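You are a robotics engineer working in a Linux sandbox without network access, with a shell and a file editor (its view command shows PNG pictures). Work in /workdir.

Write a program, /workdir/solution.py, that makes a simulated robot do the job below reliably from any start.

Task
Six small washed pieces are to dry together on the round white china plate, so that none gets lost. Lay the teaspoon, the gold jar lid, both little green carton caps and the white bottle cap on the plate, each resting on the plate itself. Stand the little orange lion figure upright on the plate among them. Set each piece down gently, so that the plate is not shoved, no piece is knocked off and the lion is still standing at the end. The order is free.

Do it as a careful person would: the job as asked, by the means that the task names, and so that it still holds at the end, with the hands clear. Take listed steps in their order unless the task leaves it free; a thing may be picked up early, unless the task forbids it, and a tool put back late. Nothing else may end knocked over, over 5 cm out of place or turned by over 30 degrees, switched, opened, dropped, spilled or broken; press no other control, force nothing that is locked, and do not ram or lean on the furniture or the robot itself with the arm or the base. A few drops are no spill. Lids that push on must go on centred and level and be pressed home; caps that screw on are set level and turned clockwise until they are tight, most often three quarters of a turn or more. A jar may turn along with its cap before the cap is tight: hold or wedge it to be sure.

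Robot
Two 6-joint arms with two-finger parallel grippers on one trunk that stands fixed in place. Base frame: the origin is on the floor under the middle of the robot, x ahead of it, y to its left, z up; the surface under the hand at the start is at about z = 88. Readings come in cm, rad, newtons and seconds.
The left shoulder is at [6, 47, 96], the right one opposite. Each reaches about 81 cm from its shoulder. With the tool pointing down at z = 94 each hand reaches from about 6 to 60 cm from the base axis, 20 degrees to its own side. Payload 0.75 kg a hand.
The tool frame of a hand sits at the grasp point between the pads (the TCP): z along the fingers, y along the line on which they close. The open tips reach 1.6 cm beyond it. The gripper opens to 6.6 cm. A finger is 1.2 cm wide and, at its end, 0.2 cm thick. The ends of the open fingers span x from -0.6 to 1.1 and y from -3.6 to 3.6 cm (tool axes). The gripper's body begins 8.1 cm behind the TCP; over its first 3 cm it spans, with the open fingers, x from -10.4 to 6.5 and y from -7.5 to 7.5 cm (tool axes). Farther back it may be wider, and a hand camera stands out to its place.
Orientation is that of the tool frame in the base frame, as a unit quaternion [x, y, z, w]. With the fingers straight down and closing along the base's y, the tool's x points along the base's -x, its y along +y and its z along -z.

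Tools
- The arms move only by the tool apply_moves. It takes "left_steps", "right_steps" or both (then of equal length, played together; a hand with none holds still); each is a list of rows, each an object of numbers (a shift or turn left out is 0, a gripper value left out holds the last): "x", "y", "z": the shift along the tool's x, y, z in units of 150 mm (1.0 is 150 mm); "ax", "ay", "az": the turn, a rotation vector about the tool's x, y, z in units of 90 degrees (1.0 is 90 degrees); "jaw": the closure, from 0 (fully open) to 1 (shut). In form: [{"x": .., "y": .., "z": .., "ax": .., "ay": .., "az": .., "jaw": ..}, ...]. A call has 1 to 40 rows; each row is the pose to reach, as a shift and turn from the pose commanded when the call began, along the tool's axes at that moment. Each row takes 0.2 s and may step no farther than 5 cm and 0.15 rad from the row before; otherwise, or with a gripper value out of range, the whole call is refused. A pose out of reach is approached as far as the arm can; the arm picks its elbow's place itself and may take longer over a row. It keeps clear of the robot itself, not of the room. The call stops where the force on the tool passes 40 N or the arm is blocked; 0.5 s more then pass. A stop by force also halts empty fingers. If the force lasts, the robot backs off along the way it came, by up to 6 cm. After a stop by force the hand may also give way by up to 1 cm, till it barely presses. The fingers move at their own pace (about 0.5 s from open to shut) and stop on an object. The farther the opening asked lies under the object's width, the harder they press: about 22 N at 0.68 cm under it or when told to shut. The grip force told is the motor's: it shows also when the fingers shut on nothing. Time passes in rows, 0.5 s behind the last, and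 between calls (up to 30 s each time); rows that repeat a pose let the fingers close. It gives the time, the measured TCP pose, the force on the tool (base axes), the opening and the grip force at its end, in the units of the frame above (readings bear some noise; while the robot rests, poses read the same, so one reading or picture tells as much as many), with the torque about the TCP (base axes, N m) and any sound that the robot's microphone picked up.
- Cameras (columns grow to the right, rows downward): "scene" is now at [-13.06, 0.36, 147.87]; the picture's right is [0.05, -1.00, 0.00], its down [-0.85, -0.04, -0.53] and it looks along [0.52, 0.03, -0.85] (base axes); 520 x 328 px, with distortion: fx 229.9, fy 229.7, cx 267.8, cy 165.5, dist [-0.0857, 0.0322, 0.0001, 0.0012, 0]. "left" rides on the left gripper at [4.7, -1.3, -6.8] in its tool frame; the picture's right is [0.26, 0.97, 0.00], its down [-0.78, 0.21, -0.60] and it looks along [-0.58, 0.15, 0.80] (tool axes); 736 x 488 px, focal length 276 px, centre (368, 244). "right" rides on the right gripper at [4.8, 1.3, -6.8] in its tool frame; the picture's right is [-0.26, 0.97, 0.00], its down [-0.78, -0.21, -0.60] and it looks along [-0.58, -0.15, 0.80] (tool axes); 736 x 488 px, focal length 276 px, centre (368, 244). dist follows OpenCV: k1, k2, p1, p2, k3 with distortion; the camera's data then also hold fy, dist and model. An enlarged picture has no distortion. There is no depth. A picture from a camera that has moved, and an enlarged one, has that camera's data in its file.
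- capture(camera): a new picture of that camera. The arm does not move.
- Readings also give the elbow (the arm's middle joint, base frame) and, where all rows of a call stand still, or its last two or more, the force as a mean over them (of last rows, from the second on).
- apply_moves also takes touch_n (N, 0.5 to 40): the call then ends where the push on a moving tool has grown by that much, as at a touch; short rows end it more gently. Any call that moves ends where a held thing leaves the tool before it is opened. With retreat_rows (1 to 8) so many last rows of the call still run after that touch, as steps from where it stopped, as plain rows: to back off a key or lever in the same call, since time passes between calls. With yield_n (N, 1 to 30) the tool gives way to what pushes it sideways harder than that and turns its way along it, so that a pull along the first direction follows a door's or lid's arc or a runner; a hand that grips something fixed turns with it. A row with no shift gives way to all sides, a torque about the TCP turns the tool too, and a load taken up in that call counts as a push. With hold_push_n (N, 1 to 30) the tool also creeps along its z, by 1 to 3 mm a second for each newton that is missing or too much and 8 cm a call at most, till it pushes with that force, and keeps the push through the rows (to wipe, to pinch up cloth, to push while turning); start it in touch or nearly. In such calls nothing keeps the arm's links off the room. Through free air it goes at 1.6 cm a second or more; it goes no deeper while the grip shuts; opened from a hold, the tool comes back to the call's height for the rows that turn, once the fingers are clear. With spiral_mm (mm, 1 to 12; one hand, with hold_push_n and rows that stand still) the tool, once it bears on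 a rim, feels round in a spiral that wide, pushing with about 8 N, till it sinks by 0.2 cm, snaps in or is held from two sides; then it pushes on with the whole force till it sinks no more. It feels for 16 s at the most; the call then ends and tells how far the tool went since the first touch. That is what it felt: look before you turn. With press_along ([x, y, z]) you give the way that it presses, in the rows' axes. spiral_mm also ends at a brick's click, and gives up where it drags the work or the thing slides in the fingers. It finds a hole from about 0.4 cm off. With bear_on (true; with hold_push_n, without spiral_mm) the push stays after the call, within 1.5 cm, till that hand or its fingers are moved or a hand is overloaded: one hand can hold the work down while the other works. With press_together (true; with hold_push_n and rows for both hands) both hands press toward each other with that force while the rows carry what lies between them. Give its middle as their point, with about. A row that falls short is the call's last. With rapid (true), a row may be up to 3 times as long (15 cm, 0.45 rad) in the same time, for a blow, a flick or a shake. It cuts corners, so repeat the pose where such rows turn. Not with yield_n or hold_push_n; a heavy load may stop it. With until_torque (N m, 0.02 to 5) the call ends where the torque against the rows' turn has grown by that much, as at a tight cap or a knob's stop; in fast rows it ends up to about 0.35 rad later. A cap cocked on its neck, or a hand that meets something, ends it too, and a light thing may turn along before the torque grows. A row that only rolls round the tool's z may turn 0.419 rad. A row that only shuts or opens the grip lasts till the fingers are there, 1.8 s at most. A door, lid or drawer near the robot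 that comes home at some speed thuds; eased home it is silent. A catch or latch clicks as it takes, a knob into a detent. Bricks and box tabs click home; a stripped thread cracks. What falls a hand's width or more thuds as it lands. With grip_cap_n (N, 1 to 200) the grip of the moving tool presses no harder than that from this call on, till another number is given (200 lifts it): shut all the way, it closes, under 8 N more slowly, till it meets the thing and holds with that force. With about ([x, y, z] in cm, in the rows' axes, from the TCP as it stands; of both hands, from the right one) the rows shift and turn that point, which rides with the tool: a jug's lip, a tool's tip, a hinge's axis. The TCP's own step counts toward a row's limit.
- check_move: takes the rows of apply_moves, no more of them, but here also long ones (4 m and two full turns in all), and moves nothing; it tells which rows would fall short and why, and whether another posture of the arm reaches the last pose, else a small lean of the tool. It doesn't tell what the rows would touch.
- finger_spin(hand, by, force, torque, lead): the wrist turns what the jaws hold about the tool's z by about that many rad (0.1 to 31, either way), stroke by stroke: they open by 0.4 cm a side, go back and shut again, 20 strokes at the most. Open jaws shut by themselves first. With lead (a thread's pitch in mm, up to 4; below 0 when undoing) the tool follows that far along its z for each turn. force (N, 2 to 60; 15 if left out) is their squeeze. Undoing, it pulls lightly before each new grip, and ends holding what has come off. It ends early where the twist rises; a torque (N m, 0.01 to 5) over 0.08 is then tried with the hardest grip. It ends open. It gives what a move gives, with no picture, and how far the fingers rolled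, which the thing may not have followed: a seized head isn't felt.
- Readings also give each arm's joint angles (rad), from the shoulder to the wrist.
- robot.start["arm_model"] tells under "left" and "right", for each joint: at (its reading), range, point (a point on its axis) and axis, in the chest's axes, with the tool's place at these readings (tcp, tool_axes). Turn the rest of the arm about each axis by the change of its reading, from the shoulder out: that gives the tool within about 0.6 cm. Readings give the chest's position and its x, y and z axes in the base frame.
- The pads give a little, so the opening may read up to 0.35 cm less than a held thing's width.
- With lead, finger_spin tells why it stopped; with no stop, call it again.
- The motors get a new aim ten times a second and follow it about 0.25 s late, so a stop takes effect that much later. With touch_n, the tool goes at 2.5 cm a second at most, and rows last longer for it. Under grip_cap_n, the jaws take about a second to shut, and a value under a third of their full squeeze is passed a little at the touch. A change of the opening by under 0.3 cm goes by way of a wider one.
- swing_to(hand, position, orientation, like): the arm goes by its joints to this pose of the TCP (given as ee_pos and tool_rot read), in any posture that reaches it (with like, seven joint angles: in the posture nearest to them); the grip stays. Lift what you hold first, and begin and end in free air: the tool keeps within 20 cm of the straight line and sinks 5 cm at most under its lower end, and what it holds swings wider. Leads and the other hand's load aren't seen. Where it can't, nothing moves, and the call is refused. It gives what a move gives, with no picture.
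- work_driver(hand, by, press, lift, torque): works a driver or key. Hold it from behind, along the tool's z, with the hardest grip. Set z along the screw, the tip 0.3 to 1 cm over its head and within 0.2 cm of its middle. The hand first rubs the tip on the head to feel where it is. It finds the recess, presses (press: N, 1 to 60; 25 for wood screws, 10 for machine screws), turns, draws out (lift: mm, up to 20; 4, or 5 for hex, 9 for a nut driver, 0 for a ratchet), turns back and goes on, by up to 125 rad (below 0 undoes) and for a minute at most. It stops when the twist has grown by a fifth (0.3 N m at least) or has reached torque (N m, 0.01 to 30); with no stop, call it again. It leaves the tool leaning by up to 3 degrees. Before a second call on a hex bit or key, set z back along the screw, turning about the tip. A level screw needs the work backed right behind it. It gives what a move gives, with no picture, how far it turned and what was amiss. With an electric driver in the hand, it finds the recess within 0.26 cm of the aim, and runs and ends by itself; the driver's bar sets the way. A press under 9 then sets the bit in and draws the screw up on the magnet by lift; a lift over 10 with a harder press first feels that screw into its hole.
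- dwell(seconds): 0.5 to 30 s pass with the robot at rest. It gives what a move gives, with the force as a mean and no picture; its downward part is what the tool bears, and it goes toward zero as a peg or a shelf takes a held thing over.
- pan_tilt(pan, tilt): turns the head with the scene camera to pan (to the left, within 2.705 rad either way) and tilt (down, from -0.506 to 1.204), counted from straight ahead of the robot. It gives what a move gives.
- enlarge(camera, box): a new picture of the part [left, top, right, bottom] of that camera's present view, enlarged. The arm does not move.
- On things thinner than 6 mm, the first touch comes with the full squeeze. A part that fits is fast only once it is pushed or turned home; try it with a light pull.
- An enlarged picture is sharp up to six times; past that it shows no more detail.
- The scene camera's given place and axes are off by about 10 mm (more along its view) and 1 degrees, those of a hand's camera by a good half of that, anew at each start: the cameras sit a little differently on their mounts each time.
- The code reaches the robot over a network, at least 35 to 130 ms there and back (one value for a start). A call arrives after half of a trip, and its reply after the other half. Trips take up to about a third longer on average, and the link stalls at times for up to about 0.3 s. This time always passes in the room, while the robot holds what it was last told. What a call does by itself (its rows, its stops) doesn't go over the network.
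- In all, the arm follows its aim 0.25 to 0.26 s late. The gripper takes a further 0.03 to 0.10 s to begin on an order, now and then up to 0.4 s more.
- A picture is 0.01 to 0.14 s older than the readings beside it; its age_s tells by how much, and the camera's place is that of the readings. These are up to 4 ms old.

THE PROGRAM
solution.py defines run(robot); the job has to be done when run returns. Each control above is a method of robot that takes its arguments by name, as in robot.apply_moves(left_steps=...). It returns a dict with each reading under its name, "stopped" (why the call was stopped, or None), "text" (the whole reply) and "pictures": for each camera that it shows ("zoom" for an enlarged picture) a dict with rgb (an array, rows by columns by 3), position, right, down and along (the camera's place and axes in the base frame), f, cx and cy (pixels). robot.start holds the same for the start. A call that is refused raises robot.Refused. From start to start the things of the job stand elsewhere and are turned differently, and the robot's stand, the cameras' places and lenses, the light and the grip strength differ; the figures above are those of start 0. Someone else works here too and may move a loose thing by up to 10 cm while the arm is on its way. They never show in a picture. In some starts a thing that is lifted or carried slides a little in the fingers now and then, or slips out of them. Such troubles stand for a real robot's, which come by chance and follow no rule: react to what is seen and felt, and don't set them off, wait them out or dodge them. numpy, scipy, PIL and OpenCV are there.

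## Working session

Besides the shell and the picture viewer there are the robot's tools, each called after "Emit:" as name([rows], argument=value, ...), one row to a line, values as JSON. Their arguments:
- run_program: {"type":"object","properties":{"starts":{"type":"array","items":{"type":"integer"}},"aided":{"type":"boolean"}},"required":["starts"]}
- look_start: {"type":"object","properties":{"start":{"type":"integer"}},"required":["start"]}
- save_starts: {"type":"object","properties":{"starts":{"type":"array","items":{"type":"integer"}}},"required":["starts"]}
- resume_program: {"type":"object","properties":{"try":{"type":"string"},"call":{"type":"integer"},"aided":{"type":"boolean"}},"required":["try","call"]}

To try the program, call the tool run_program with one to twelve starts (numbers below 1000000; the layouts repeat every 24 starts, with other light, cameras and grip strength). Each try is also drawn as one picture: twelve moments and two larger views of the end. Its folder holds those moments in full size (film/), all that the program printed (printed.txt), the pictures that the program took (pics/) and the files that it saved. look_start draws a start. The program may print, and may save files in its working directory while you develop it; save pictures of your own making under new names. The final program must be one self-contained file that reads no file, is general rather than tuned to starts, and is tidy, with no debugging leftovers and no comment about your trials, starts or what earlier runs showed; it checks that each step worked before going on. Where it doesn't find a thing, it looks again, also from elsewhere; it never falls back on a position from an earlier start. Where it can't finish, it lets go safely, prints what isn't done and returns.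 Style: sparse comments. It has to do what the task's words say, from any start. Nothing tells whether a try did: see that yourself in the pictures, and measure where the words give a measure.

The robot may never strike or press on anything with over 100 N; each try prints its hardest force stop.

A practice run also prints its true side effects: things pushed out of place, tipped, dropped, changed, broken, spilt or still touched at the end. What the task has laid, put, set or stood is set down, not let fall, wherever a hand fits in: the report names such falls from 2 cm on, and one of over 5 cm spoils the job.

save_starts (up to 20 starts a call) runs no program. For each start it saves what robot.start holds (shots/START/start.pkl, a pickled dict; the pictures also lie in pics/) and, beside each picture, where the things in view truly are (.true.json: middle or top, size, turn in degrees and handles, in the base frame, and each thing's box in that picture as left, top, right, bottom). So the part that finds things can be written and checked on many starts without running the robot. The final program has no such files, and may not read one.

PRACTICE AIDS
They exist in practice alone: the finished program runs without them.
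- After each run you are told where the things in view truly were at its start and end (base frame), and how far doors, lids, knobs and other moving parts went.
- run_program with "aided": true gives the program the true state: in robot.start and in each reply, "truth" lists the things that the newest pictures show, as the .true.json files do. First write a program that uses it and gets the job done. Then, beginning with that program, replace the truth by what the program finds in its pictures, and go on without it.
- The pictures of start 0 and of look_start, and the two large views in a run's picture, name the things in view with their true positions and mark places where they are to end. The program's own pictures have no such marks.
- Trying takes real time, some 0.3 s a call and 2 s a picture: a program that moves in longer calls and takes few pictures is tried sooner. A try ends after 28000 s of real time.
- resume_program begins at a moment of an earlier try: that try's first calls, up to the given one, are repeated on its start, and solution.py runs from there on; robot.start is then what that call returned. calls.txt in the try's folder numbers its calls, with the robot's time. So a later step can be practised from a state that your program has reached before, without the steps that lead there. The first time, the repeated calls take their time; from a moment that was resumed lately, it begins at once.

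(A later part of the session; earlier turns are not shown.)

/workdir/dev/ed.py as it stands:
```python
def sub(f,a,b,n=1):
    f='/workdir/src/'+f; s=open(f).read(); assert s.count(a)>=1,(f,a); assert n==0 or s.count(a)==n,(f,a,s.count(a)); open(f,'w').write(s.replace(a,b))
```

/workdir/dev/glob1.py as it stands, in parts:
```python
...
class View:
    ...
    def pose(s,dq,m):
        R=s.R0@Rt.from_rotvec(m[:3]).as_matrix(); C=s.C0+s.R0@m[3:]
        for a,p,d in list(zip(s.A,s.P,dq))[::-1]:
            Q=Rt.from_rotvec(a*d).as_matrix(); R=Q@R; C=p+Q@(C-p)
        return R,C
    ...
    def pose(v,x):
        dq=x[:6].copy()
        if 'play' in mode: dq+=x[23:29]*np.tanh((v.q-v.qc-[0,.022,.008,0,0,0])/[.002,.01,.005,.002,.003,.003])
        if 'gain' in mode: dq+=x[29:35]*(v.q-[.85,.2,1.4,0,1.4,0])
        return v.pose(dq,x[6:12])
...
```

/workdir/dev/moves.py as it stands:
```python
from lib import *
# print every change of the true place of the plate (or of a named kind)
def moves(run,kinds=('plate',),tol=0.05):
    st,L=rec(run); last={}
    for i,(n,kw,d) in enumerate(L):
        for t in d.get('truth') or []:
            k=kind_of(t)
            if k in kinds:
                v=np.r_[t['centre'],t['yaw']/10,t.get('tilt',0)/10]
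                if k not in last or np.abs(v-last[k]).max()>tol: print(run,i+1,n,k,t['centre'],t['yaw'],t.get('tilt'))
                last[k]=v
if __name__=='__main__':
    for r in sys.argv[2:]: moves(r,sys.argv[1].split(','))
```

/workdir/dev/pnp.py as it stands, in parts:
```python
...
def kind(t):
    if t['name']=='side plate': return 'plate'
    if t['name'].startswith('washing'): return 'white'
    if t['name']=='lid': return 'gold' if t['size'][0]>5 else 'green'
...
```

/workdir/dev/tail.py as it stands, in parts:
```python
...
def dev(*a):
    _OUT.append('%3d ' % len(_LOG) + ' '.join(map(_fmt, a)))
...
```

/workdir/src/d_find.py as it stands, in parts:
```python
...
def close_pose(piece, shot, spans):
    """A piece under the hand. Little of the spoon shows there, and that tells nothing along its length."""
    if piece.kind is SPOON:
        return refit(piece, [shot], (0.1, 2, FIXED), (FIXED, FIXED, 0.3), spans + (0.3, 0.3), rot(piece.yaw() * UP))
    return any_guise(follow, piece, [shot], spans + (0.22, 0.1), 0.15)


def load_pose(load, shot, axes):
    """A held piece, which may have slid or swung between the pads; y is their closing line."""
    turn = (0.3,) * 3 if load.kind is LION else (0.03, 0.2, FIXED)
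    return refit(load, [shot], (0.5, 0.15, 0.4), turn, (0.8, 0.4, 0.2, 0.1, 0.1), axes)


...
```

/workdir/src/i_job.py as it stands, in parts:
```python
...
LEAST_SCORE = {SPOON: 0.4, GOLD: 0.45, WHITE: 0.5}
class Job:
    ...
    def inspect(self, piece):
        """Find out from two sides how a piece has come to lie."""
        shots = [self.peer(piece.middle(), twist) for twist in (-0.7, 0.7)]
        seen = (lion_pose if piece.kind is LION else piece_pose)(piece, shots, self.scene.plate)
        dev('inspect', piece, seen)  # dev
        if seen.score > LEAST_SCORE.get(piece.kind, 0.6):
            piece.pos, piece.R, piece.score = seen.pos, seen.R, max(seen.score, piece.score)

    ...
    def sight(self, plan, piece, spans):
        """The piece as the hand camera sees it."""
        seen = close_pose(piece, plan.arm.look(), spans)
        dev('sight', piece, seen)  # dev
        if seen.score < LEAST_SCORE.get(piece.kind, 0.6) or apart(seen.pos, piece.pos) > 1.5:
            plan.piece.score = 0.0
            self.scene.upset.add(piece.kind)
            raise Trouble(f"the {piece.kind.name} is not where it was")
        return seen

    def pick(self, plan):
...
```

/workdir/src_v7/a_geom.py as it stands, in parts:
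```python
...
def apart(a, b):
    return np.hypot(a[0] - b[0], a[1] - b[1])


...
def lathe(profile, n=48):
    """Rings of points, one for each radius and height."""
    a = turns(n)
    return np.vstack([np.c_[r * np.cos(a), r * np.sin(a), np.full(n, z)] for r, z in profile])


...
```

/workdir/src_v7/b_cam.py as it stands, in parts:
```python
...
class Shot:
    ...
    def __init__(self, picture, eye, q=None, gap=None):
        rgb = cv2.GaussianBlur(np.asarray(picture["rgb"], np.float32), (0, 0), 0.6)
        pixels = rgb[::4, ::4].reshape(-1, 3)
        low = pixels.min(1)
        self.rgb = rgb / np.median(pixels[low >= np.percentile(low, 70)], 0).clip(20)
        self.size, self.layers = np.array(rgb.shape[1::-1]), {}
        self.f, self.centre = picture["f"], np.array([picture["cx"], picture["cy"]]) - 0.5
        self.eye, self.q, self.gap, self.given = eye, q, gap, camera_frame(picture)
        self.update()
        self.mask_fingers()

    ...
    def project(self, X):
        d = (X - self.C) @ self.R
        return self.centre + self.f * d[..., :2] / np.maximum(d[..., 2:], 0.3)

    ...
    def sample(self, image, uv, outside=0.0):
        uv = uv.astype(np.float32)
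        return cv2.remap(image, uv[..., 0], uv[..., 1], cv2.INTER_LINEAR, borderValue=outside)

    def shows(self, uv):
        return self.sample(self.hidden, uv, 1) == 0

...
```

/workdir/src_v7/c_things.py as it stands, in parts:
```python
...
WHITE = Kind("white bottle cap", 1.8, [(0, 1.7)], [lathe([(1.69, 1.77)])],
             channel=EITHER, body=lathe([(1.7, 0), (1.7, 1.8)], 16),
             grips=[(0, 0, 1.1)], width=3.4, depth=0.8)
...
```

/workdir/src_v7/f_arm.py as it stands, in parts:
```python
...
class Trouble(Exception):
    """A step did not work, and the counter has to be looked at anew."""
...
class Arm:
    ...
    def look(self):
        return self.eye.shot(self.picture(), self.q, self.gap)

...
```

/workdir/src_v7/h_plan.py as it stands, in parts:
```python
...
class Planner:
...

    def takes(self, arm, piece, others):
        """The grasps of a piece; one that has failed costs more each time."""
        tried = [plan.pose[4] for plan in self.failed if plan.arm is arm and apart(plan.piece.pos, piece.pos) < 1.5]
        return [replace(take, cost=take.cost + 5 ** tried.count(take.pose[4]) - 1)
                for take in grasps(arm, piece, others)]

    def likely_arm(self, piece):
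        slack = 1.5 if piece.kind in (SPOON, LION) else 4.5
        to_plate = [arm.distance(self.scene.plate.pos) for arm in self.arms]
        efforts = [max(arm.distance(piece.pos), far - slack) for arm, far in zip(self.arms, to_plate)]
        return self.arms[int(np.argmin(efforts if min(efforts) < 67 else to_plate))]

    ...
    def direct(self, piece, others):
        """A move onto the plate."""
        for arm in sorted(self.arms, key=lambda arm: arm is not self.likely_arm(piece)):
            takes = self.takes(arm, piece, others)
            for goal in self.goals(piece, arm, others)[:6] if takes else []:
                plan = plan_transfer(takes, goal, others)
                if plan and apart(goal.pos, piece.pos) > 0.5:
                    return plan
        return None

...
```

Emit:
save_starts(starts=[1040,1041,1042,1043,1044,1045,1046,1047,1048,1049,1050,1051,1052,1053,1054,1055,1056,1057,1058,1059])

```text
shots/1040: start.pkl, pics/000_scene.true.json, pics/000_right.true.json, pics/000_left.true.json
shots/1041: start.pkl, pics/000_scene.true.json, pics/000_right.true.json, pics/000_left.true.json
shots/1042: start.pkl, pics/000_scene.true.json, pics/000_right.true.json, pics/000_left.true.json
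shots/1043: start.pkl, pics/000_scene.true.json, pics/000_right.true.json, pics/000_left.true.json
shots/1044: start.pkl, pics/000_scene.true.json, pics/000_right.true.json, pics/000_left.true.json
shots/1045: start.pkl, pics/000_scene.true.json, pics/000_right.true.json, pics/000_left.true.json
shots/1046: start.pkl, pics/000_scene.true.json, pics/000_right.true.json, pics/000_left.true.json
shots/1047: start.pkl, pics/000_scene.true.json, pics/000_right.true.json, pics/000_left.true.json
shots/1048: start.pkl, pics/000_scene.true.json, pics/000_right.true.json, pics/000_left.true.json
shots/1049: start.pkl, pics/000_scene.true.json, pics/000_right.true.json, pics/000_left.true.json
shots/1050: start.pkl, pics/000_scene.true.json, pics/000_right.true.json, pics/000_left.true.json
shots/1051: start.pkl, pics/000_scene.true.json, pics/000_right.true.json, pics/000_left.true.json
shots/1052: start.pkl, pics/000_scene.true.json, pics/000_right.true.json, pics/000_left.true.json
shots/1053: start.pkl, pics/000_scene.true.json, pics/000_right.true.json, pics/000_left.true.json
shots/1054: start.pkl, pics/000_scene.true.json, pics/000_right.true.json, pics/000_left.true.json
shots/1055: start.pkl, pics/000_scene.true.json, pics/000_right.true.json, pics/000_left.true.json
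shots/1056: start.pkl, pics/000_scene.true.json, pics/000_right.true.json, pics/000_left.true.json
shots/1057: start.pkl, pics/000_scene.true.json, pics/000_right.true.json, pics/000_left.true.json
shots/1058: start.pkl, pics/000_scene.true.json, pics/000_right.true.json, pics/000_left.true.json
shots/1059: start.pkl, pics/000_scene.true.json, pics/000_right.true.json, pics/000_left.true.json
```

Emit:
save_starts(starts=[1060,1061,1062,1063,1064,1065,1066,1067,1068,1069,1070,1071,1072,1073,1074,1075,1076,1077,1078,1079])

```text
shots/1060: start.pkl, pics/000_scene.true.json, pics/000_right.true.json, pics/000_left.true.json
shots/1061: start.pkl, pics/000_scene.true.json, pics/000_right.true.json, pics/000_left.true.json
shots/1062: start.pkl, pics/000_scene.true.json, pics/000_right.true.json, pics/000_left.true.json
shots/1063: start.pkl, pics/000_scene.true.json, pics/000_right.true.json, pics/000_left.true.json
shots/1064: start.pkl, pics/000_scene.true.json, pics/000_right.true.json, pics/000_left.true.json
shots/1065: start.pkl, pics/000_scene.true.json, pics/000_right.true.json, pics/000_left.true.json
shots/1066: start.pkl, pics/000_scene.true.json, pics/000_right.true.json, pics/000_left.true.json
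shots/1067: start.pkl, pics/000_scene.true.json, pics/000_right.true.json, pics/000_left.true.json
shots/1068: start.pkl, pics/000_scene.true.json, pics/000_right.true.json, pics/000_left.true.json
shots/1069: start.pkl, pics/000_scene.true.json, pics/000_right.true.json, pics/000_left.true.json
shots/1070: start.pkl, pics/000_scene.true.json, pics/000_right.true.json, pics/000_left.true.json
shots/1071: start.pkl, pics/000_scene.true.json, pics/000_right.true.json, pics/000_left.true.json
shots/1072: start.pkl, pics/000_scene.true.json, pics/000_right.true.json, pics/000_left.true.json
shots/1073: start.pkl, pics/000_scene.true.json, pics/000_right.true.json, pics/000_left.true.json
shots/1074: start.pkl, pics/000_scene.true.json, pics/000_right.true.json, pics/000_left.true.json
shots/1075: start.pkl, pics/000_scene.true.json, pics/000_right.true.json, pics/000_left.true.json
shots/1076: start.pkl, pics/000_scene.true.json, pics/000_right.true.json, pics/000_left.true.json
shots/1077: start.pkl, pics/000_scene.true.json, pics/000_right.true.json, pics/000_left.true.json
shots/1078: start.pkl, pics/000_scene.true.json, pics/000_right.true.json, pics/000_left.true.json
shots/1079: start.pkl, pics/000_scene.true.json, pics/000_right.true.json, pics/000_left.true.json
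```

Emit:
save_starts(starts=[1080,1081,1082,1083,1084,1085,1086,1087,1088,1089,1090,1091,1092,1093,1094,1095,1096,1097,1098,1099])

```text
shots/1080: start.pkl, pics/000_scene.true.json, pics/000_right.true.json, pics/000_left.true.json
shots/1081: start.pkl, pics/000_scene.true.json, pics/000_right.true.json, pics/000_left.true.json
shots/1082: start.pkl, pics/000_scene.true.json, pics/000_right.true.json, pics/000_left.true.json
shots/1083: start.pkl, pics/000_scene.true.json, pics/000_right.true.json, pics/000_left.true.json
shots/1084: start.pkl, pics/000_scene.true.json, pics/000_right.true.json, pics/000_left.true.json
shots/1085: start.pkl, pics/000_scene.true.json, pics/000_right.true.json, pics/000_left.true.json
shots/1086: start.pkl, pics/000_scene.true.json, pics/000_right.true.json, pics/000_left.true.json
shots/1087: start.pkl, pics/000_scene.true.json, pics/000_right.true.json, pics/000_left.true.json
shots/1088: start.pkl, pics/000_scene.true.json, pics/000_right.true.json, pics/000_left.true.json
shots/1089: start.pkl, pics/000_scene.true.json, pics/000_right.true.json, pics/000_left.true.json
shots/1090: start.pkl, pics/000_scene.true.json, pics/000_right.true.json, pics/000_left.true.json
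shots/1091: start.pkl, pics/000_scene.true.json, pics/000_right.true.json, pics/000_left.true.json
shots/1092: start.pkl, pics/000_scene.true.json, pics/000_right.true.json, pics/000_left.true.json
shots/1093: start.pkl, pics/000_scene.true.json, pics/000_right.true.json, pics/000_left.true.json
shots/1094: start.pkl, pics/000_scene.true.json, pics/000_right.true.json, pics/000_left.true.json
shots/1095: start.pkl, pics/000_scene.true.json, pics/000_right.true.json, pics/000_left.true.json
shots/1096: start.pkl, pics/000_scene.true.json, pics/000_right.true.json, pics/000_left.true.json
shots/1097: start.pkl, pics/000_scene.true.json, pics/000_right.true.json, pics/000_left.true.json
shots/1098: start.pkl, pics/000_scene.true.json, pics/000_right.true.json, pics/000_left.true.json
shots/1099: start.pkl, pics/000_scene.true.json, pics/000_right.true.json, pics/000_left.true.json
```

```bash
cd /workdir; cat > dev/expo.py <<'E'
import cv2,numpy as np,glob,re
rows={}
for d in sorted(glob.glob('/workdir/runs/*_start*'))+sorted(glob.glob('/workdir/shots/*')):
    s=int(re.findall(r'\d+$',d)[0]); r=[]
    for c in('scene','left','right'):
        f=glob.glob(f'{d}/pics/000_{c}.png')
        if not f: break
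        im=cv2.imread(f[0]).min(2); r+= [np.percentile(im,75),(im>=250).mean()]
    if len(r)==6: rows[s]=r
A=np.array([[s]+r for s,r in rows.items()]); print(len(A))
for k,c in enumerate(('scene','left','right')):
    print(c,'p75 pct',np.percentile(A[:,1+2*k],[0,5,25,50,75,95,100]))
    o=np.argsort(-A[:,1+2*k]-A[:,2+2*k])[:7]; print('   top',[(int(A[i,0]),int(A[i,1+2*k]),round(float(A[i,2+2*k]),2)) for i in o])
    o=np.argsort(A[:,1+2*k])[:4]; print('   low',[(int(A[i,0]),int(A[i,1+2*k])) for i in o])
E
python dev/expo.py
```

```text
174
scene p75 pct [106.   129.65 143.   153.   167.   184.   198.  ]
   top [(1063, 198, 0.08), (1060, 196, 0.0), (18, 195, 0.09), (2, 195, 0.03), (1035, 193, 0.1), (19, 193, 0.04), (1024, 190, 0.09)]
   low [(1049, 106), (114, 112), (1083, 113), (17, 119)]
left p75 pct [122.   138.65 154.   166.   181.   195.   254.  ]
   top [(133, 254, 0.43), (1011, 210, 0.01), (1077, 206, 0.11), (9, 205, 0.04), (122, 201, 0.06), (11, 200, 0.01), (1054, 199, 0.06)]
   low [(1030, 122), (1001, 126), (1021, 126), (1094, 129)]
right p75 pct [132.   147.   160.   171.5  184.75 209.   239.  ]
   top [(114, 239, 0.19), (1000, 230, 0.16), (1070, 225, 0.13), (11, 223, 0.11), (1004, 219, 0.09), (1060, 216, 0.0), (1038, 213, 0.07)]
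   low [(1099, 132), (16, 139), (34, 140), (1043, 143)]
```

```bash
cd /workdir; python - <<'E'
import cv2,numpy as np,glob
F=['runs/022_start133/pics/000_scene.png','runs/022_start133/pics/000_left.png','runs/022_start133/pics/000_right.png','shots/1063/pics/000_scene.png','shots/1060/pics/000_scene.png','shots/1000/pics/000_right.png']
ims=[cv2.resize(cv2.imread(f),(400,260),interpolation=cv2.INTER_AREA) for f in F]
cv2.imwrite('m1.png',np.vstack([np.hstack(ims[:3]),np.hstack(ims[3:])]))
v=[]
for d in sorted(glob.glob('runs/*_start*'))+sorted(glob.glob('shots/*')):
    f=glob.glob(f'{d}/pics/000_scene.png')
    if f:
        im=cv2.imread(f[0]).min(2)[150:250,150:340]; v.append((np.percentile(im,85),d))
v.sort(); print(v[:3],v[-8:])
E
```

```text
[(np.float64(115.0), 'shots/1080'), (np.float64(150.0), 'shots/1049'), (np.float64(158.0), 'shots/1083')] [(np.float64(240.0), 'shots/1070'), (np.float64(242.0), 'shots/1035'), (np.float64(246.14999999999964), 'shots/1054'), (np.float64(247.0), 'runs/007_start19'), (np.float64(247.0), 'runs/010_start19'), (np.float64(247.0), 'shots/19'), (np.float64(254.0), 'shots/1024'), (np.float64(254.0), 'shots/1063')]
```

View /workdir/m1.png

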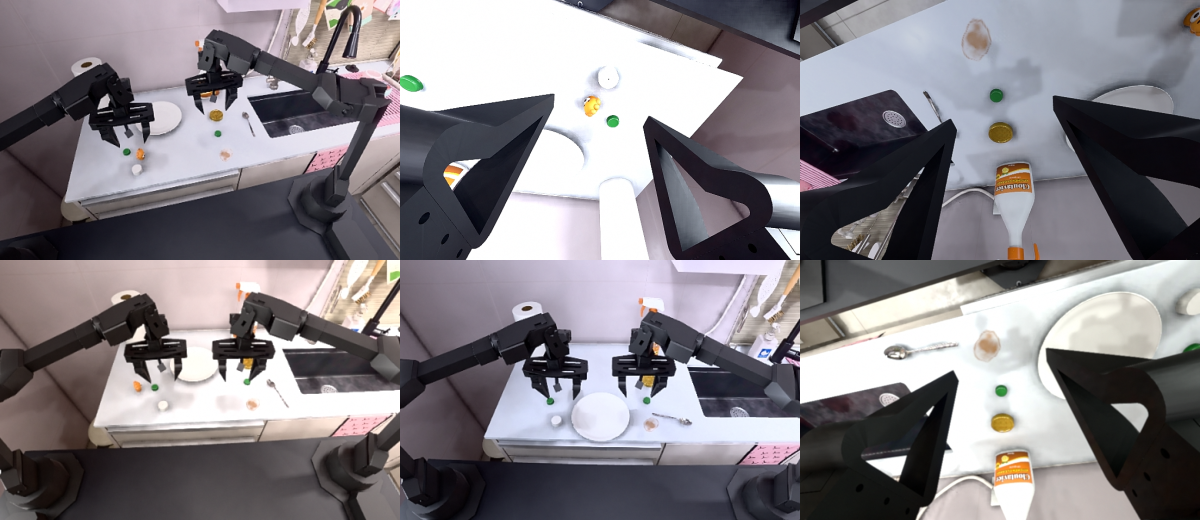

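```bash
cd /workdir/dev; export OMP_NUM_THREADS=1 OPENBLAS_NUM_THREADS=1
python - <<'E'
from ed import sub
sub('b_cam.py', '''        self.size, self.layers = np.array(rgb.shape[1::-1]), {}
''', '''        self.burnt = np.float32(rgb.min(2) > 245)
        self.size, self.layers = np.array(rgb.shape[1::-1]), {}
''')
sub('d_find.py', '''def load_pose(load, shot, axes):''', '''def dazzled(shot, piece):
    """Whether a picture is too bright around a white piece to show it."""
    uv = shot.project(piece.pos + lathe([(2.5, 0)], 24))[None]
    shown = shot.shows(uv)
    return piece.kind is WHITE and shot.sample(shot.burnt, uv)[shown].sum() > 0.3 * shown.sum()


def load_pose(load, shot, axes):''')
sub('i_job.py', '''        """The piece as the hand camera sees it."""
        seen = close_pose(piece, plan.arm.look(), spans)
        dev('sight', piece, seen)  # dev
        if seen.score < LEAST_SCORE.get(piece.kind, 0.6) or apart(seen.pos, piece.pos) > 1.5:
            plan.piece.score = 0.0
            self.scene.upset.add(piece.kind)
            raise Trouble(f"the {piece.kind.name} is not where it was")
        return seen
''', '''        """The piece as the hand camera sees it, or as it was last seen if that camera is dazzled."""
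        shot = plan.arm.look()
        seen = close_pose(piece, shot, spans)
        dev('sight', piece, seen, dazzled(shot, piece))  # dev
        if seen.score > LEAST_SCORE.get(piece.kind, 0.6) and apart(seen.pos, piece.pos) < 1.5:
            return seen
        if dazzled(shot, piece):
            return piece
        plan.piece.score = 0.0
        self.scene.upset.add(piece.kind)
        raise Trouble(f"the {piece.kind.name} is not seen where it was")
''')
sub('i_job.py', '''        if seen.score > LEAST_SCORE.get(piece.kind, 0.6):
            piece.pos''', '''        if seen.score > LEAST_SCORE.get(piece.kind, 0.6) and not any(dazzled(shot, piece) for shot in shots):
            piece.pos''')
sub('h_plan.py', '''    def takes(self, arm, piece, others):
        """The grasps of a piece; one that has failed costs more each time."""
        tried = [plan.pose[4] for plan in self.failed if plan.arm is arm and apart(plan.piece.pos, piece.pos) < 1.5]
''', '''    def misses(self, arm, piece):
        return [plan for plan in self.failed if plan.arm is arm and apart(plan.piece.pos, piece.pos) < 1.5]

    def takes(self, arm, piece, others):
        """The grasps of a piece; one that has failed costs more each time."""
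        tried = [plan.pose[4] for plan in self.misses(arm, piece)]
''')
sub('h_plan.py', '''        """A move onto the plate."""
        for arm in sorted(self.arms, key=lambda arm: arm is not self.likely_arm(piece)):
''', '''        """A move onto the plate; the arms take turns at a piece that they keep missing."""
        likely = self.likely_arm(piece)
        for arm in sorted(self.arms, key=lambda arm: (len(self.misses(arm, piece)) // 2, arm is not likely)):
''')
E
python build.py; timeout 300 python sim.py plain 0 2 | tail -3
python - <<'E'
import cv2,numpy as np
for f in ['161_left','163_left','181_left','198_left','244_left']:
    im=cv2.GaussianBlur(cv2.imread(f'/workdir/runs/022_start133/pics/{f}.png').astype(np.float32),(0,0),0.6).min(2)
    print(f,(im[:230,280:470]>245).mean().round(2),np.percentile(im[:230,280:470],[10,30,50]))
E
```

```text
1879 lines
0  Rgol:0.15 Rtea:0.30 Lgre:0.30 Rgre:0.00 Lwhi:0.40 Llio:0.65  q5 0.58 room 0.18   7s
1  Rgol:0.40 Rtea:0.30 Lgre:0.00 Rgre:0.00 Lwhi:0.50 Llio:0.50  q5 0.40 room 0.22   5s
161_left 0.72 [151.04386444 248.83736725 254.17684174]
163_left 0.86 [233.87159119 253.96840973 254.36582947]
181_left 0.78 [225.12836151 253.58075256 254.28505707]
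198_left 0.89 [242.38661194 254.00382996 254.36540222]
244_left 0.91 [250.93425903 254.16847229 254.44519043]
```

Emit:
run_program(starts=[133,1063,1024,1054,1049,1080,1000,1070], aided=true)

```text
start 133: the program ran to its end; ended at 323 s after 191 calls; force stops 0; side effects: none; picture: runs/028_start133/film.png
truly, at the start (base frame, cm): teaspoon middle [42.2, -34.2, 88.7], turned -1.0 degrees; side plate middle [53.5, 2.7, 89.0], turned -169.0 degrees; lid middle [50.0, -22.0, 88.7], turned -90.0 degrees; lid middle [39.0, 16.0, 88.5], turned -90.0 degrees; lid middle [40.0, -20.0, 88.5], turned -90.0 degrees; washing-up liquid cap middle [30.0, 12.0, 88.9], turned -90.0 degrees; lion straw topper middle [35.5, 10.5, 90.0], turned -24.0 degrees; spray bottle trigger middle [65.0, -18.3, 110.5], turned to -0.0 degrees (shut 0.0, open 20.0); top linen unit drawer middle [42.1, 4.1, 77.2], slid to 0.0 (shut 0.0, open 38.5); spray bottle middle [65.0, -22.0, 101.5], turned -90.0 degrees; kitchen roll middle [65.0, 26.0, 99.5], turned -90.0 degrees
truly, at the end (base frame, cm): teaspoon middle [51.4, 1.7, 89.8], turned 21.0 degrees; side plate middle [53.5, 2.7, 89.0], turned -169.0 degrees; lid middle [53.7, -2.8, 89.7], turned -59.0 degrees; lid middle [52.1, 9.7, 89.6], turned -85.0 degrees; lid middle [46.7, 3.3, 89.5], turned -112.0 degrees; washing-up liquid cap middle [56.5, 8.0, 89.8], turned -106.0 degrees; lion straw topper middle [50.9, 5.5, 90.6], turned -32.0 degrees
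truly, parts that move: spray bottle trigger turns from 0 (shut) to 20 (open) degrees: -0 at the start, -0 to -0 on the way, -0 at the end; top linen unit drawer slides from 0 (shut) to 385 (open) mm: 0 at the start, 0 to 0 on the way, 0 at the end; pure water lever turns from 0 (shut) to 80 (open) degrees: 0 at the start, 0 to 0 on the way, 0 at the end; second linen unit drawer slides from 0 (shut) to 385 (open) mm: 0 at the start, 0 to 0 on the way, 0 at the end; filtered water lever turns from 0 (shut) to 80 (open) degrees: 0 at the start, 0 to 0 on the way, 0 at the end
All six pieces are on the plate, and the lion stands.
calls 191 cpu 20

start 1063: the program ran to its end; ended at 365 s after 206 calls; force stops 0; side effects: none; picture: runs/028_start1063/film.png
truly, at the start (base frame, cm): teaspoon middle [33.9, -30.6, 88.7], turned 20.0 degrees; side plate middle [49.9, 0.7, 89.0], turned 13.0 degrees; lid middle [50.0, -22.0, 88.7], turned -90.0 degrees; lid middle [39.0, 16.0, 88.5], turned -90.0 degrees; lid middle [40.0, -20.0, 88.5], turned -90.0 degrees; washing-up liquid cap middle [30.0, 12.0, 88.9], turned -90.0 degrees; lion straw topper middle [38.6, 22.3, 90.0], turned 29.0 degrees; top linen unit drawer middle [42.1, 4.1, 77.2], slid to 0.0 (shut 0.0, open 38.5); spray bottle trigger middle [65.0, -18.3, 110.5], turned to -0.0 degrees (shut 0.0, open 20.0); spray bottle middle [65.0, -22.0, 101.5], turned -90.0 degrees; kitchen roll middle [65.0, 26.0, 99.5], turned -90.0 degrees
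truly, at the end (base frame, cm): teaspoon middle [49.3, 0.0, 89.5], turned 41.0 degrees; side plate middle [49.9, 0.7, 89.0], turned 13.0 degrees; lid middle [53.1, -3.3, 89.7], turned -112.0 degrees; lid middle [46.8, 7.2, 89.6], turned -94.0 degrees; lid middle [47.8, -5.2, 89.4], turned -65.0 degrees; washing-up liquid cap middle [51.2, 7.4, 89.9], turned -57.0 degrees; lion straw topper middle [46.1, 2.6, 90.6], turned 1.0 degrees; kitchen roll middle [65.0, 26.0, 99.5], turned -90.0 degrees
truly, parts that move: top linen unit drawer slides from 0 (shut) to 385 (open) mm: 0 at the start, 0 to 0 on the way, 0 at the end; spray bottle trigger turns from 0 (shut) to 20 (open) degrees: -0 at the start, -0 to -0 on the way, -0 at the end; second linen unit drawer slides from 0 (shut) to 385 (open) mm: 0 at the start, 0 to 0 on the way, 0 at the end; pure water lever turns from 0 (shut) to 80 (open) degrees: 0 at the start, 0 to 0 on the way, 0 at the end; filtered water lever turns from 0 (shut) to 80 (open) degrees: 0 at the start, 0 to 0 on the way, 0 at the end
the teaspoon is not seen where it was
All six pieces are on the plate, and the lion stands.
calls 206 cpu 26

start 1024: the program ran to its end; ended at 321 s after 191 calls; force stops 0; side effects: none; picture: runs/028_start1024/film.png
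truly, at the start (base frame, cm): teaspoon middle [27.4, -27.2, 88.7], turned -96.0 degrees; side plate middle [35.6, 3.1, 89.0], turned -176.0 degrees; lid middle [50.0, -17.0, 88.7], turned -90.0 degrees; lid middle [39.0, 21.0, 88.5], turned -90.0 degrees; lid middle [40.0, -15.0, 88.5], turned -90.0 degrees; washing-up liquid cap middle [30.0, 17.0, 88.9], turned -90.0 degrees; lion straw topper middle [59.1, 11.4, 90.0], turned -20.0 degrees; top linen unit drawer middle [42.1, 9.1, 77.2], slid to 0.0 (shut 0.0, open 38.5); spray bottle trigger middle [65.0, -13.3, 110.5], turned to -0.0 degrees (shut 0.0, open 20.0); spray bottle middle [65.0, -17.0, 101.5], turned -90.0 degrees; kitchen roll middle [65.0, 31.0, 99.5], turned -90.0 degrees; heater plug middle [73.8, -22.7, 94.2], turned -90.0 degrees
truly, at the end (base frame, cm): teaspoon middle [37.5, 1.8, 89.4], turned -91.0 degrees; side plate middle [35.6, 3.1, 89.0], turned -176.0 degrees; lid middle [32.1, 0.4, 89.5], turned -63.0 degrees; lid middle [29.2, 5.4, 89.5], turned -79.0 degrees; lid middle [40.9, 5.3, 89.2], turned -112.0 degrees; washing-up liquid cap middle [40.9, 0.9, 89.8], turned -59.0 degrees; lion straw topper middle [33.6, 6.8, 90.6], turned -23.0 degrees; kitchen roll middle [65.0, 31.0, 99.5], turned -90.0 degrees; pure water lever middle [64.0, -47.7, 93.0], turned to 0.0 degrees (shut 0.0, open 80.0)
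truly, parts that move: top linen unit drawer slides from 0 (shut) to 385 (open) mm: 0 at the start, 0 to 0 on the way, 0 at the end; spray bottle trigger turns from 0 (shut) to 20 (open) degrees: -0 at the start, -0 to -0 on the way, -0 at the end; pure water lever turns from 0 (shut) to 80 (open) degrees: 0 at the start, 0 to 0 on the way, 0 at the end; second linen unit drawer slides from 0 (shut) to 385 (open) mm: 0 at the start, 0 to 0 on the way, 0 at the end; filtered water lever turns from 0 (shut) to 80 (open) degrees: 0 at the start, 0 to 0 on the way, 0 at the end
All six pieces are on the plate, and the lion stands.
calls 191 cpu 22

start 1054: the program ran to its end; ended at 489 s after 285 calls; force stops 0; side effects: none; picture: runs/028_start1054/film.png
truly, at the start (base frame, cm): teaspoon middle [29.7, -25.4, 88.7], turned -55.0 degrees; side plate middle [44.8, -4.4, 89.0], turned -177.0 degrees; lid middle [50.0, -22.0, 88.7], turned -90.0 degrees; lid middle [39.0, 16.0, 88.5], turned -90.0 degrees; lid middle [40.0, -20.0, 88.5], turned -90.0 degrees; washing-up liquid cap middle [30.0, 12.0, 88.9], turned -90.0 degrees; lion straw topper middle [55.8, 26.9, 90.0], turned 66.0 degrees; top linen unit drawer middle [42.1, 4.1, 77.2], slid to 0.0 (shut 0.0, open 38.5); spray bottle trigger middle [65.0, -18.3, 110.5], turned to -0.0 degrees (shut 0.0, open 20.0); spray bottle middle [65.0, -22.0, 101.5], turned -90.0 degrees; kitchen roll middle [65.0, 26.0, 99.5], turned -90.0 degrees
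truly, at the end (base frame, cm): teaspoon middle [40.5, -4.7, 89.7], turned -93.0 degrees; side plate middle [44.8, -4.4, 89.0], turned -177.0 degrees; lid middle [49.3, -3.5, 89.6], turned -92.0 degrees; lid middle [47.7, 1.9, 89.5], turned -131.0 degrees; lid middle [47.4, -9.0, 89.2], turned -52.0 degrees; washing-up liquid cap middle [44.3, 2.7, 90.0], turned -31.0 degrees; lion straw topper middle [43.7, -6.0, 90.6], turned 105.0 degrees; pure water lever middle [64.0, -52.8, 93.0], turned to 0.0 degrees (shut 0.0, open 80.0)
truly, parts that move: top linen unit drawer slides from 0 (shut) to 385 (open) mm: 0 at the start, 0 to 0 on the way, 0 at the end; spray bottle trigger turns from 0 (shut) to 20 (open) degrees: -0 at the start, -0 to -0 on the way, -0 at the end; pure water lever turns from 0 (shut) to 80 (open) degrees: 0 at the start, 0 to 0 on the way, 0 at the end; second linen unit drawer slides from 0 (shut) to 385 (open) mm: 0 at the start, 0 to 0 on the way, 0 at the end; filtered water lever turns from 0 (shut) to 80 (open) degrees: 0 at the start, 0 to 0 on the way, 0 at the end
the lion can't be set down there
there is no free spot for the lion
All six pieces are on the plate, and the lion stands.
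calls 285 cpu 39

start 1049: the program ran to its end; ended at 346 s after 193 calls; force stops 0; side effects: none; picture: runs/028_start1049/film.png
truly, at the start (base frame, cm): teaspoon middle [41.4, -34.1, 88.7], turned 74.0 degrees; side plate middle [49.5, -6.0, 89.0], turned -4.0 degrees; lid middle [50.0, -22.0, 88.7], turned -90.0 degrees; lid middle [39.0, 16.0, 88.5], turned -90.0 degrees; lid middle [40.0, -20.0, 88.5], turned -90.0 degrees; washing-up liquid cap middle [30.0, 12.0, 88.9], turned -90.0 degrees; lion straw topper middle [57.6, 8.4, 90.0], turned 54.0 degrees; top linen unit drawer middle [42.1, 4.1, 77.2], slid to 0.0 (shut 0.0, open 38.5); spray bottle trigger middle [65.0, -18.3, 110.5], turned to -0.0 degrees (shut 0.0, open 20.0); spray bottle middle [65.0, -22.0, 101.5], turned -90.0 degrees; kitchen roll middle [65.0, 26.0, 99.5], turned -90.0 degrees
truly, at the end (base frame, cm): teaspoon middle [49.7, -5.8, 89.3], turned 54.0 degrees; side plate middle [49.5, -6.0, 89.0], turned -4.0 degrees; lid middle [54.2, -8.0, 89.7], turned -117.0 degrees; lid middle [42.9, -6.6, 89.5], turned -85.0 degrees; lid middle [49.1, 0.4, 89.4], turned -80.0 degrees; washing-up liquid cap middle [49.9, -12.0, 89.8], turned -68.0 degrees; lion straw topper middle [46.5, -3.5, 90.6], turned 16.0 degrees
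truly, parts that move: top linen unit drawer slides from 0 (shut) to 385 (open) mm: 0 at the start, 0 to 0 on the way, 0 at the end; spray bottle trigger turns from 0 (shut) to 20 (open) degrees: -0 at the start, -0 to -0 on the way, -0 at the end; second linen unit drawer slides from 0 (shut) to 385 (open) mm: 0 at the start, 0 to 0 on the way, 0 at the end; pure water lever turns from 0 (shut) to 80 (open) degrees: 0 at the start, 0 to 0 on the way, 0 at the end; filtered water lever turns from 0 (shut) to 80 (open) degrees: 0 at the start, 0 to 0 on the way, 0 at the end
All six pieces are on the plate, and the lion stands.
calls 193 cpu 27

start 1080: the program ran to its end; ended at 322 s after 195 calls; force stops 0; side effects: none; picture: runs/028_start1080/film.png
truly, at the start (base frame, cm): teaspoon middle [28.8, -32.9, 88.7], turned -41.0 degrees; side plate middle [42.0, -6.0, 89.0], turned -171.0 degrees; lid middle [50.0, -22.0, 88.7], turned -90.0 degrees; lid middle [39.0, 16.0, 88.5], turned -90.0 degrees; lid middle [40.0, -20.0, 88.5], turned -90.0 degrees; washing-up liquid cap middle [30.0, 12.0, 88.9], turned -90.0 degrees; lion straw topper middle [57.4, 3.8, 90.0], turned 34.0 degrees; top linen unit drawer middle [42.1, 4.1, 77.2], slid to 0.0 (shut 0.0, open 38.5); spray bottle trigger middle [65.0, -18.3, 110.5], turned to -0.0 degrees (shut 0.0, open 20.0); spray bottle middle [65.0, -22.0, 101.5], turned -90.0 degrees; kitchen roll middle [65.0, 26.0, 99.5], turned -90.0 degrees
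truly, at the end (base frame, cm): teaspoon middle [41.8, -6.2, 89.4], turned 61.0 degrees; side plate middle [42.0, -6.0, 89.0], turned -170.0 degrees; lid middle [45.8, -9.5, 89.7], turned -111.0 degrees; lid middle [36.5, -1.4, 89.6], turned -89.0 degrees; lid middle [47.7, -3.8, 89.4], turned -50.0 degrees; washing-up liquid cap middle [40.6, 0.3, 89.9], turned -123.0 degrees; lion straw topper middle [37.9, -5.6, 90.6], turned 39.0 degrees
truly, parts that move: top linen unit drawer slides from 0 (shut) to 385 (open) mm: 0 at the start, 0 to 0 on the way, 0 at the end; spray bottle trigger turns from 0 (shut) to 20 (open) degrees: -0 at the start, -0 to -0 on the way, -0 at the end; second linen unit drawer slides from 0 (shut) to 385 (open) mm: 0 at the start, 0 to 0 on the way, 0 at the end; pure water lever turns from 0 (shut) to 80 (open) degrees: 0 at the start, 0 to 0 on the way, 0 at the end; filtered water lever turns from 0 (shut) to 80 (open) degrees: 0 at the start, 0 to 0 on the way, 0 at the end
All six pieces are on the plate, and the lion stands.
calls 195 cpu 21

start 1000: the program ran to its end; ended at 363 s after 207 calls; force stops 0; side effects: none; picture: runs/028_start1000/film.png
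truly, at the start (base frame, cm): teaspoon middle [27.4, -27.2, 88.7], turned -96.0 degrees; side plate middle [35.6, 3.1, 89.0], turned -176.0 degrees; lid middle [50.0, -17.0, 88.7], turned -90.0 degrees; lid middle [39.0, 21.0, 88.5], turned -90.0 degrees; lid middle [40.0, -15.0, 88.5], turned -90.0 degrees; washing-up liquid cap middle [30.0, 17.0, 88.9], turned -90.0 degrees; lion straw topper middle [59.1, 11.4, 90.0], turned -20.0 degrees; top linen unit drawer middle [42.1, 9.1, 77.2], slid to 0.0 (shut 0.0, open 38.5); spray bottle trigger middle [65.0, -13.3, 110.5], turned to -0.0 degrees (shut 0.0, open 20.0); spray bottle middle [65.0, -17.0, 101.5], turned -90.0 degrees
truly, at the end (base frame, cm): teaspoon middle [31.8, 5.4, 89.7], turned -121.0 degrees; side plate middle [35.6, 3.1, 89.0], turned -176.0 degrees; lid middle [34.3, -1.2, 89.6], turned -66.0 degrees; lid middle [38.9, 8.2, 89.4], turned -170.0 degrees; lid middle [40.0, 0.1, 89.2], turned -130.0 degrees; washing-up liquid cap middle [41.0, 4.3, 89.7], turned -106.0 degrees; lion straw topper middle [36.0, 4.6, 90.6], turned -37.0 degrees; heater temperature dial middle [44.8, -41.5, 143.0], turned to 0.0 degrees (shut -45.0, open 45.0); heater power button middle [45.4, -26.3, 144.0], slid to -0.0 (shut 0.0, open 0.4); kitchen roll middle [65.0, 31.0, 99.5], turned -90.0 degrees; pure water lever middle [64.0, -47.8, 93.0], turned to 0.0 degrees (shut 0.0, open 80.0)
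truly, parts that move: top linen unit drawer slides from 0 (shut) to 385 (open) mm: 0 at the start, 0 to 0 on the way, 0 at the end; spray bottle trigger turns from 0 (shut) to 20 (open) degrees: -0 at the start, -0 to -0 on the way, -0 at the end; heater temperature dial turns from -45 (shut) to 45 (open) degrees: 0 at the start, 0 to 0 on the way, 0 at the end; heater power button slides from 0 (shut) to 4 (open) mm: -0 at the start, -0 to -0 on the way, -0 at the end; pure water lever turns from 0 (shut) to 80 (open) degrees: 0 at the start, 0 to 0 on the way, 0 at the end; second linen unit drawer slides from 0 (shut) to 385 (open) mm: 0 at the start, 0 to 0 on the way, 0 at the end; filtered water lever turns from 0 (shut) to 80 (open) degrees: 0 at the start, 0 to 0 on the way, 0 at the end
the lion is not seen where it was
All six pieces are on the plate, and the lion stands.
calls 207 cpu 24

start 1070: the program ran to its end; ended at 320 s after 197 calls; force stops 0; side effects: none; picture: runs/028_start1070/film.png
truly, at the start (base frame, cm): teaspoon middle [32.6, -23.1, 88.7], turned -156.0 degrees; side plate middle [42.4, 5.4, 89.0], turned -91.0 degrees; lid middle [50.0, -12.0, 88.7], turned -90.0 degrees; lid middle [39.0, 26.0, 88.5], turned -90.0 degrees; lid middle [40.0, -10.0, 88.5], turned -90.0 degrees; washing-up liquid cap middle [30.0, 22.0, 88.9], turned -90.0 degrees; lion straw topper middle [51.6, 25.1, 90.0], turned -38.0 degrees; top linen unit drawer middle [42.1, 14.1, 77.2], slid to 0.0 (shut 0.0, open 38.5); spray bottle trigger middle [65.0, -8.3, 110.5], turned to -0.0 degrees (shut 0.0, open 20.0); spray bottle middle [65.0, -12.0, 101.5], turned -90.0 degrees; kitchen roll middle [65.0, 36.0, 99.5], turned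 -90.0 degrees
truly, at the end (base frame, cm): teaspoon middle [38.9, 7.1, 89.6], turned -125.0 degrees; side plate middle [42.4, 5.4, 89.0], turned -91.0 degrees; lid middle [41.3, 0.4, 89.7], turned -58.0 degrees; lid middle [47.9, 6.7, 89.2], turned -67.0 degrees; lid middle [46.9, 2.8, 89.2], turned -104.0 degrees; washing-up liquid cap middle [45.7, 10.5, 89.8], turned -103.0 degrees; lion straw topper middle [43.0, 6.4, 90.6], turned -94.0 degrees; kitchen roll middle [65.0, 36.0, 99.5], turned -90.0 degrees; pure water lever middle [64.0, -42.8, 93.0], turned to 0.0 degrees (shut 0.0, open 80.0); filtered water lever middle [64.0, -50.4, 93.0], turned to 0.0 degrees (shut 0.0, open 80.0); tap spout middle [58.4, -70.9, 116.5], turned to 0.0 degrees (shut -35.0, open 75.0); pink hand towel middle [26.5, -58.5, 72.3], its own corners [[24.6, -48.9, 59.8], [25.4, -68.4, 59.8], [27.6, -67.9, 65.1], [27.7, -48.6, 65.2]], 8% lying open
truly, parts that move: top linen unit drawer slides from 0 (shut) to 385 (open) mm: 0 at the start, 0 to 0 on the way, 0 at the end; spray bottle trigger turns from 0 (shut) to 20 (open) degrees: -0 at the start, -0 to -0 on the way, -0 at the end; pure water lever turns from 0 (shut) to 80 (open) degrees: 0 at the start, 0 to 0 on the way, 0 at the end; filtered water lever turns from 0 (shut) to 80 (open) degrees: 0 at the start, 0 to 0 on the way, 0 at the end; second linen unit drawer slides from 0 (shut) to 385 (open) mm: 0 at the start, 0 to 0 on the way, 0 at the end; tap spout turns from -35 (shut) to 75 (open) degrees: 0 at the start, 0 to 0 on the way, 0 at the end
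All six pieces are on the plate, and the lion stands.
calls 197 cpu 19
```

```bash
cd /workdir/dev; export OMP_NUM_THREADS=1 OPENBLAS_NUM_THREADS=1
grep -v "glide\|sink\|seen" ../runs/028_start1054/dev.txt | sed -n '/plan.*lion/,$p' | cut -c1-230 | head -50; python moves.py lion 028_start1054 | cut -c1-160 | head -40
```

```text
162 plan left <lion 56.13,26.71,88.00 yaw64 tilt0 s1.00> -> <lion 37.55,-2.80,89.39 yaw18 tilt0 s0.00> twist 0.30 lean 0.72 gap 5.4 cost 2.15
164 sight <lion 56.13,26.71,88.00 yaw64 tilt0 s1.00> <lion 55.85,26.61,87.97 yaw66 tilt0 s0.96> False
166 sight <lion 55.85,26.61,87.97 yaw66 tilt0 s0.96> <lion 55.87,26.60,87.94 yaw66 tilt0 s0.99> False
168 grasp [0.04 0.03 0.16] [55.78 26.6  90.6  -0.08  0.72  0.  ]
169 gap 3.11
173 plate <plate 44.76,-4.58,88.00 yaw0 tilt0 s1.00> [-0.01 -0.01 -0.  ]
174 load <lion 37.51,-2.87,92.31 yaw47 tilt0 s0.00> <lion 37.57,-2.88,92.22 yaw47 tilt2 s0.98>
176 load <lion 37.62,-2.83,90.59 yaw47 tilt0 s0.00> <lion 37.63,-2.83,90.59 yaw46 tilt0 s0.97>
182 put 0.09 [0.14 0.09 0.01] <lion 37.41,-2.91,89.38 yaw46 tilt0 s0.00> <plate 44.76,-4.58,88.00 yaw0 tilt0 s1.00>
194 inspect <lion 37.90,-3.49,89.12 yaw70 tilt53 s1.00> <lion 37.55,-3.42,89.41 yaw70 tilt56 s1.00>
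195 plan right <lion 37.55,-3.42,89.41 yaw70 tilt56 s1.00> -> <lion 35.75,-22.21,88.82 yaw130 tilt56 s0.00> twist -2.16 lean 0.00 gap 5.4 cost 19.43
197 sight <lion 37.55,-3.42,89.41 yaw70 tilt56 s1.00> <lion 37.61,-3.51,89.34 yaw70 tilt56 s0.99> False
199 sight <lion 37.61,-3.51,89.34 yaw70 tilt56 s0.99> <lion 37.60,-3.51,89.37 yaw70 tilt56 s0.96> False
200 grasp [-0.1   0.05  0.1 ] [39.51 -4.17 91.19 -1.22  0.    0.  ]
201 gap 2.92
205 plate <plate 44.76,-4.57,88.00 yaw0 tilt0 s1.00> [-0.01 -0.   -0.  ]
206 load <lion 35.79,-22.22,92.09 yaw130 tilt56 s0.00> <lion 35.26,-21.96,92.54 yaw113 tilt59 s0.41>
208 load <lion 35.75,-22.20,90.16 yaw130 tilt56 s0.00> <lion 35.89,-22.18,89.96 yaw115 tilt58 s0.37>
212 put -0.06 [ 0.06 -0.    0.16] <lion 35.69,-22.20,88.65 yaw130 tilt56 s0.00> <plate 44.76,-4.57,88.00 yaw0 tilt0 s1.00>
224 inspect <lion 35.78,-20.30,90.15 yaw75 tilt105 s1.00> <lion 35.83,-20.31,90.06 yaw75 tilt105 s1.00>
225 plan right <lion 35.83,-20.31,90.06 yaw75 tilt105 s1.00> -> <lion 49.00,-24.00,88.00 yaw0 tilt0 s0.00> twist -0.99 lean -0.75 gap 5.4 cost 3.52
227 sight <lion 35.83,-20.31,90.06 yaw75 tilt105 s1.00> <lion 35.89,-20.34,89.97 yaw75 tilt105 s1.00> False
229 sight <lion 35.89,-20.34,89.97 yaw75 tilt105 s1.00> <lion 35.92,-20.33,89.99 yaw75 tilt105 s1.00> False
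231 grasp [0.01 0.02 0.06] [ 38.4  -21.    89.73  -0.26  -0.75   0.  ]
232 gap 3.21
237 plate <plate 44.76,-4.58,88.00 yaw0 tilt0 s1.00> [-0.01 -0.01 -0.  ]
238 load <lion 48.72,-24.29,89.56 yaw134 tilt11 s0.00> <lion 48.39,-24.50,89.69 yaw136 tilt15 s0.99>
238 trouble the lion can't be set down there
240 load <lion 48.37,-24.51,89.65 yaw136 tilt15 s0.00> <lion 48.36,-24.52,89.66 yaw136 tilt15 s0.99>
254 plan right <lion 48.71,-24.32,88.00 yaw138 tilt0 s1.00> -> <lion 43.78,-6.15,88.62 yaw-19 tilt0 s0.00> twist 0.00 lean 0.15 gap 5.4 cost 0.59
256 sight <lion 48.71,-24.32,88.00 yaw138 tilt0 s1.00> <lion 48.73,-24.31,88.02 yaw138 tilt0 s1.00> False
258 sight <lion 48.73,-24.31,88.02 yaw138 tilt0 s1.00> <lion 48.76,-24.29,88.04 yaw138 tilt0 s1.00> False
260 grasp [ 0.05 -0.07 -0.02] [ 48.85 -24.24  90.69   0.49   0.15   0.  ]
261 gap 3.06
265 plate <plate 44.76,-4.57,88.00 yaw0 tilt0 s0.94> [-0.01 -0.   -0.  ]
266 load <lion 43.81,-6.07,91.24 yaw105 tilt0 s0.00> <lion 43.77,-6.18,91.27 yaw107 tilt1 s0.90>
268 load <lion 43.79,-6.02,90.13 yaw107 tilt0 s0.00> <lion 43.80,-6.02,90.12 yaw107 tilt0 s0.88>
272 put 0.06 [ 0.13 -0.03  0.04] <lion 43.65,-6.15,88.58 yaw108 tilt1 s0.00> <plate 44.76,-4.57,88.00 yaw0 tilt0 s0.94>
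284 inspect <lion 43.64,-6.13,88.62 yaw106 tilt0 s1.00> <lion 43.59,-6.11,88.62 yaw105 tilt0 s0.98>
028_start1054 1 swing_to lion [55.8, 26.9, 90.0] 66.0 0
028_start1054 169 apply_moves lion [55.8, 26.8, 90.0] 66.0 0
028_start1054 170 apply_moves lion [55.8, 26.8, 94.3] 66.0 0
028_start1054 171 apply_moves lion [37.6, -2.8, 94.3] 48.0 0
028_start1054 175 apply_moves lion [37.6, -2.7, 92.7] 48.0 1
028_start1054 176 capture lion [37.6, -2.7, 92.6] 48.0 1
028_start1054 177 apply_moves lion [37.6, -2.7, 92.0] 48.0 1
028_start1054 178 apply_moves lion [37.5, -2.7, 91.8] 48.0 2
028_start1054 179 apply_moves lion [37.5, -2.7, 91.5] 48.0 2
028_start1054 180 apply_moves lion [37.5, -2.7, 91.4] 48.0 2
028_start1054 182 apply_moves lion [37.5, -2.8, 91.4] 48.0 2
028_start1054 183 apply_moves lion [37.5, -2.8, 91.5] 48.0 2
028_start1054 184 apply_moves lion [39.2, -3.8, 90.6] 71.0 55
028_start1054 201 apply_moves lion [39.4, -2.9, 91.2] 20.0 59
028_start1054 202 apply_moves lion [39.2, -2.7, 94.5] 21.0 60
028_start1054 203 apply_moves lion [36.5, -20.6, 93.9] 80.0 59
028_start1054 207 apply_moves lion [36.5, -20.6, 92.0] 80.0 59
028_start1054 209 apply_moves lion [36.5, -20.6, 91.2] 80.0 59
028_start1054 210 apply_moves lion [36.5, -20.5, 90.9] 80.0 59
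028_start1054 211 apply_moves lion [36.5, -20.5, 90.8] 80.0 59
028_start1054 212 apply_moves lion [36.4, -20.6, 90.5] 80.0 59
028_start1054 213 apply_moves lion [36.5, -20.5, 90.5] 80.0 59
028_start1054 214 apply_moves lion [37.9, -20.7, 89.6] 76.0 104
028_start1054 233 apply_moves lion [38.1, -20.6, 91.6] 76.0 103
028_start1054 234 apply_moves lion [49.2, -23.7, 91.7] 138.0 11
028_start1054 235 apply_moves lion [49.2, -23.7, 91.7] 138.0 10
028_start1054 237 enlarge lion [49.2, -23.7, 91.7] 138.0 11
028_start1054 239 apply_moves lion [49.2, -23.7, 91.6] 138.0 11
028_start1054 241 apply_moves lion [49.1, -23.7, 91.6] 138.0 11
028_start1054 242 apply_moves lion [49.1, -23.7, 91.3] 138.0 10
028_start1054 243 apply_moves lion [49.3, -23.8, 90.9] 138.0 11
028_start1054 244 apply_moves lion [49.2, -23.9, 90.7] 138.0 10
028_start1054 245 apply_moves lion [49.2, -23.9, 90.3] 138.0 10
028_start1054 246 apply_moves lion [49.2, -23.9, 90.1] 138.0 10
028_start1054 248 apply_moves lion [48.9, -24.1, 90.0] 138.0 0
028_start1054 261 apply_moves lion [48.9, -24.1, 90.0] 138.0 2
028_start1054 262 apply_moves lion [48.9, -24.1, 93.1] 138.0 1
028_start1054 263 apply_moves lion [43.8, -6.0, 93.3] 106.0 2
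028_start1054 267 apply_moves lion [43.8, -5.8, 92.2] 106.0 2
028_start1054 269 apply_moves lion [43.8, -5.9, 91.5] 106.0 2
```

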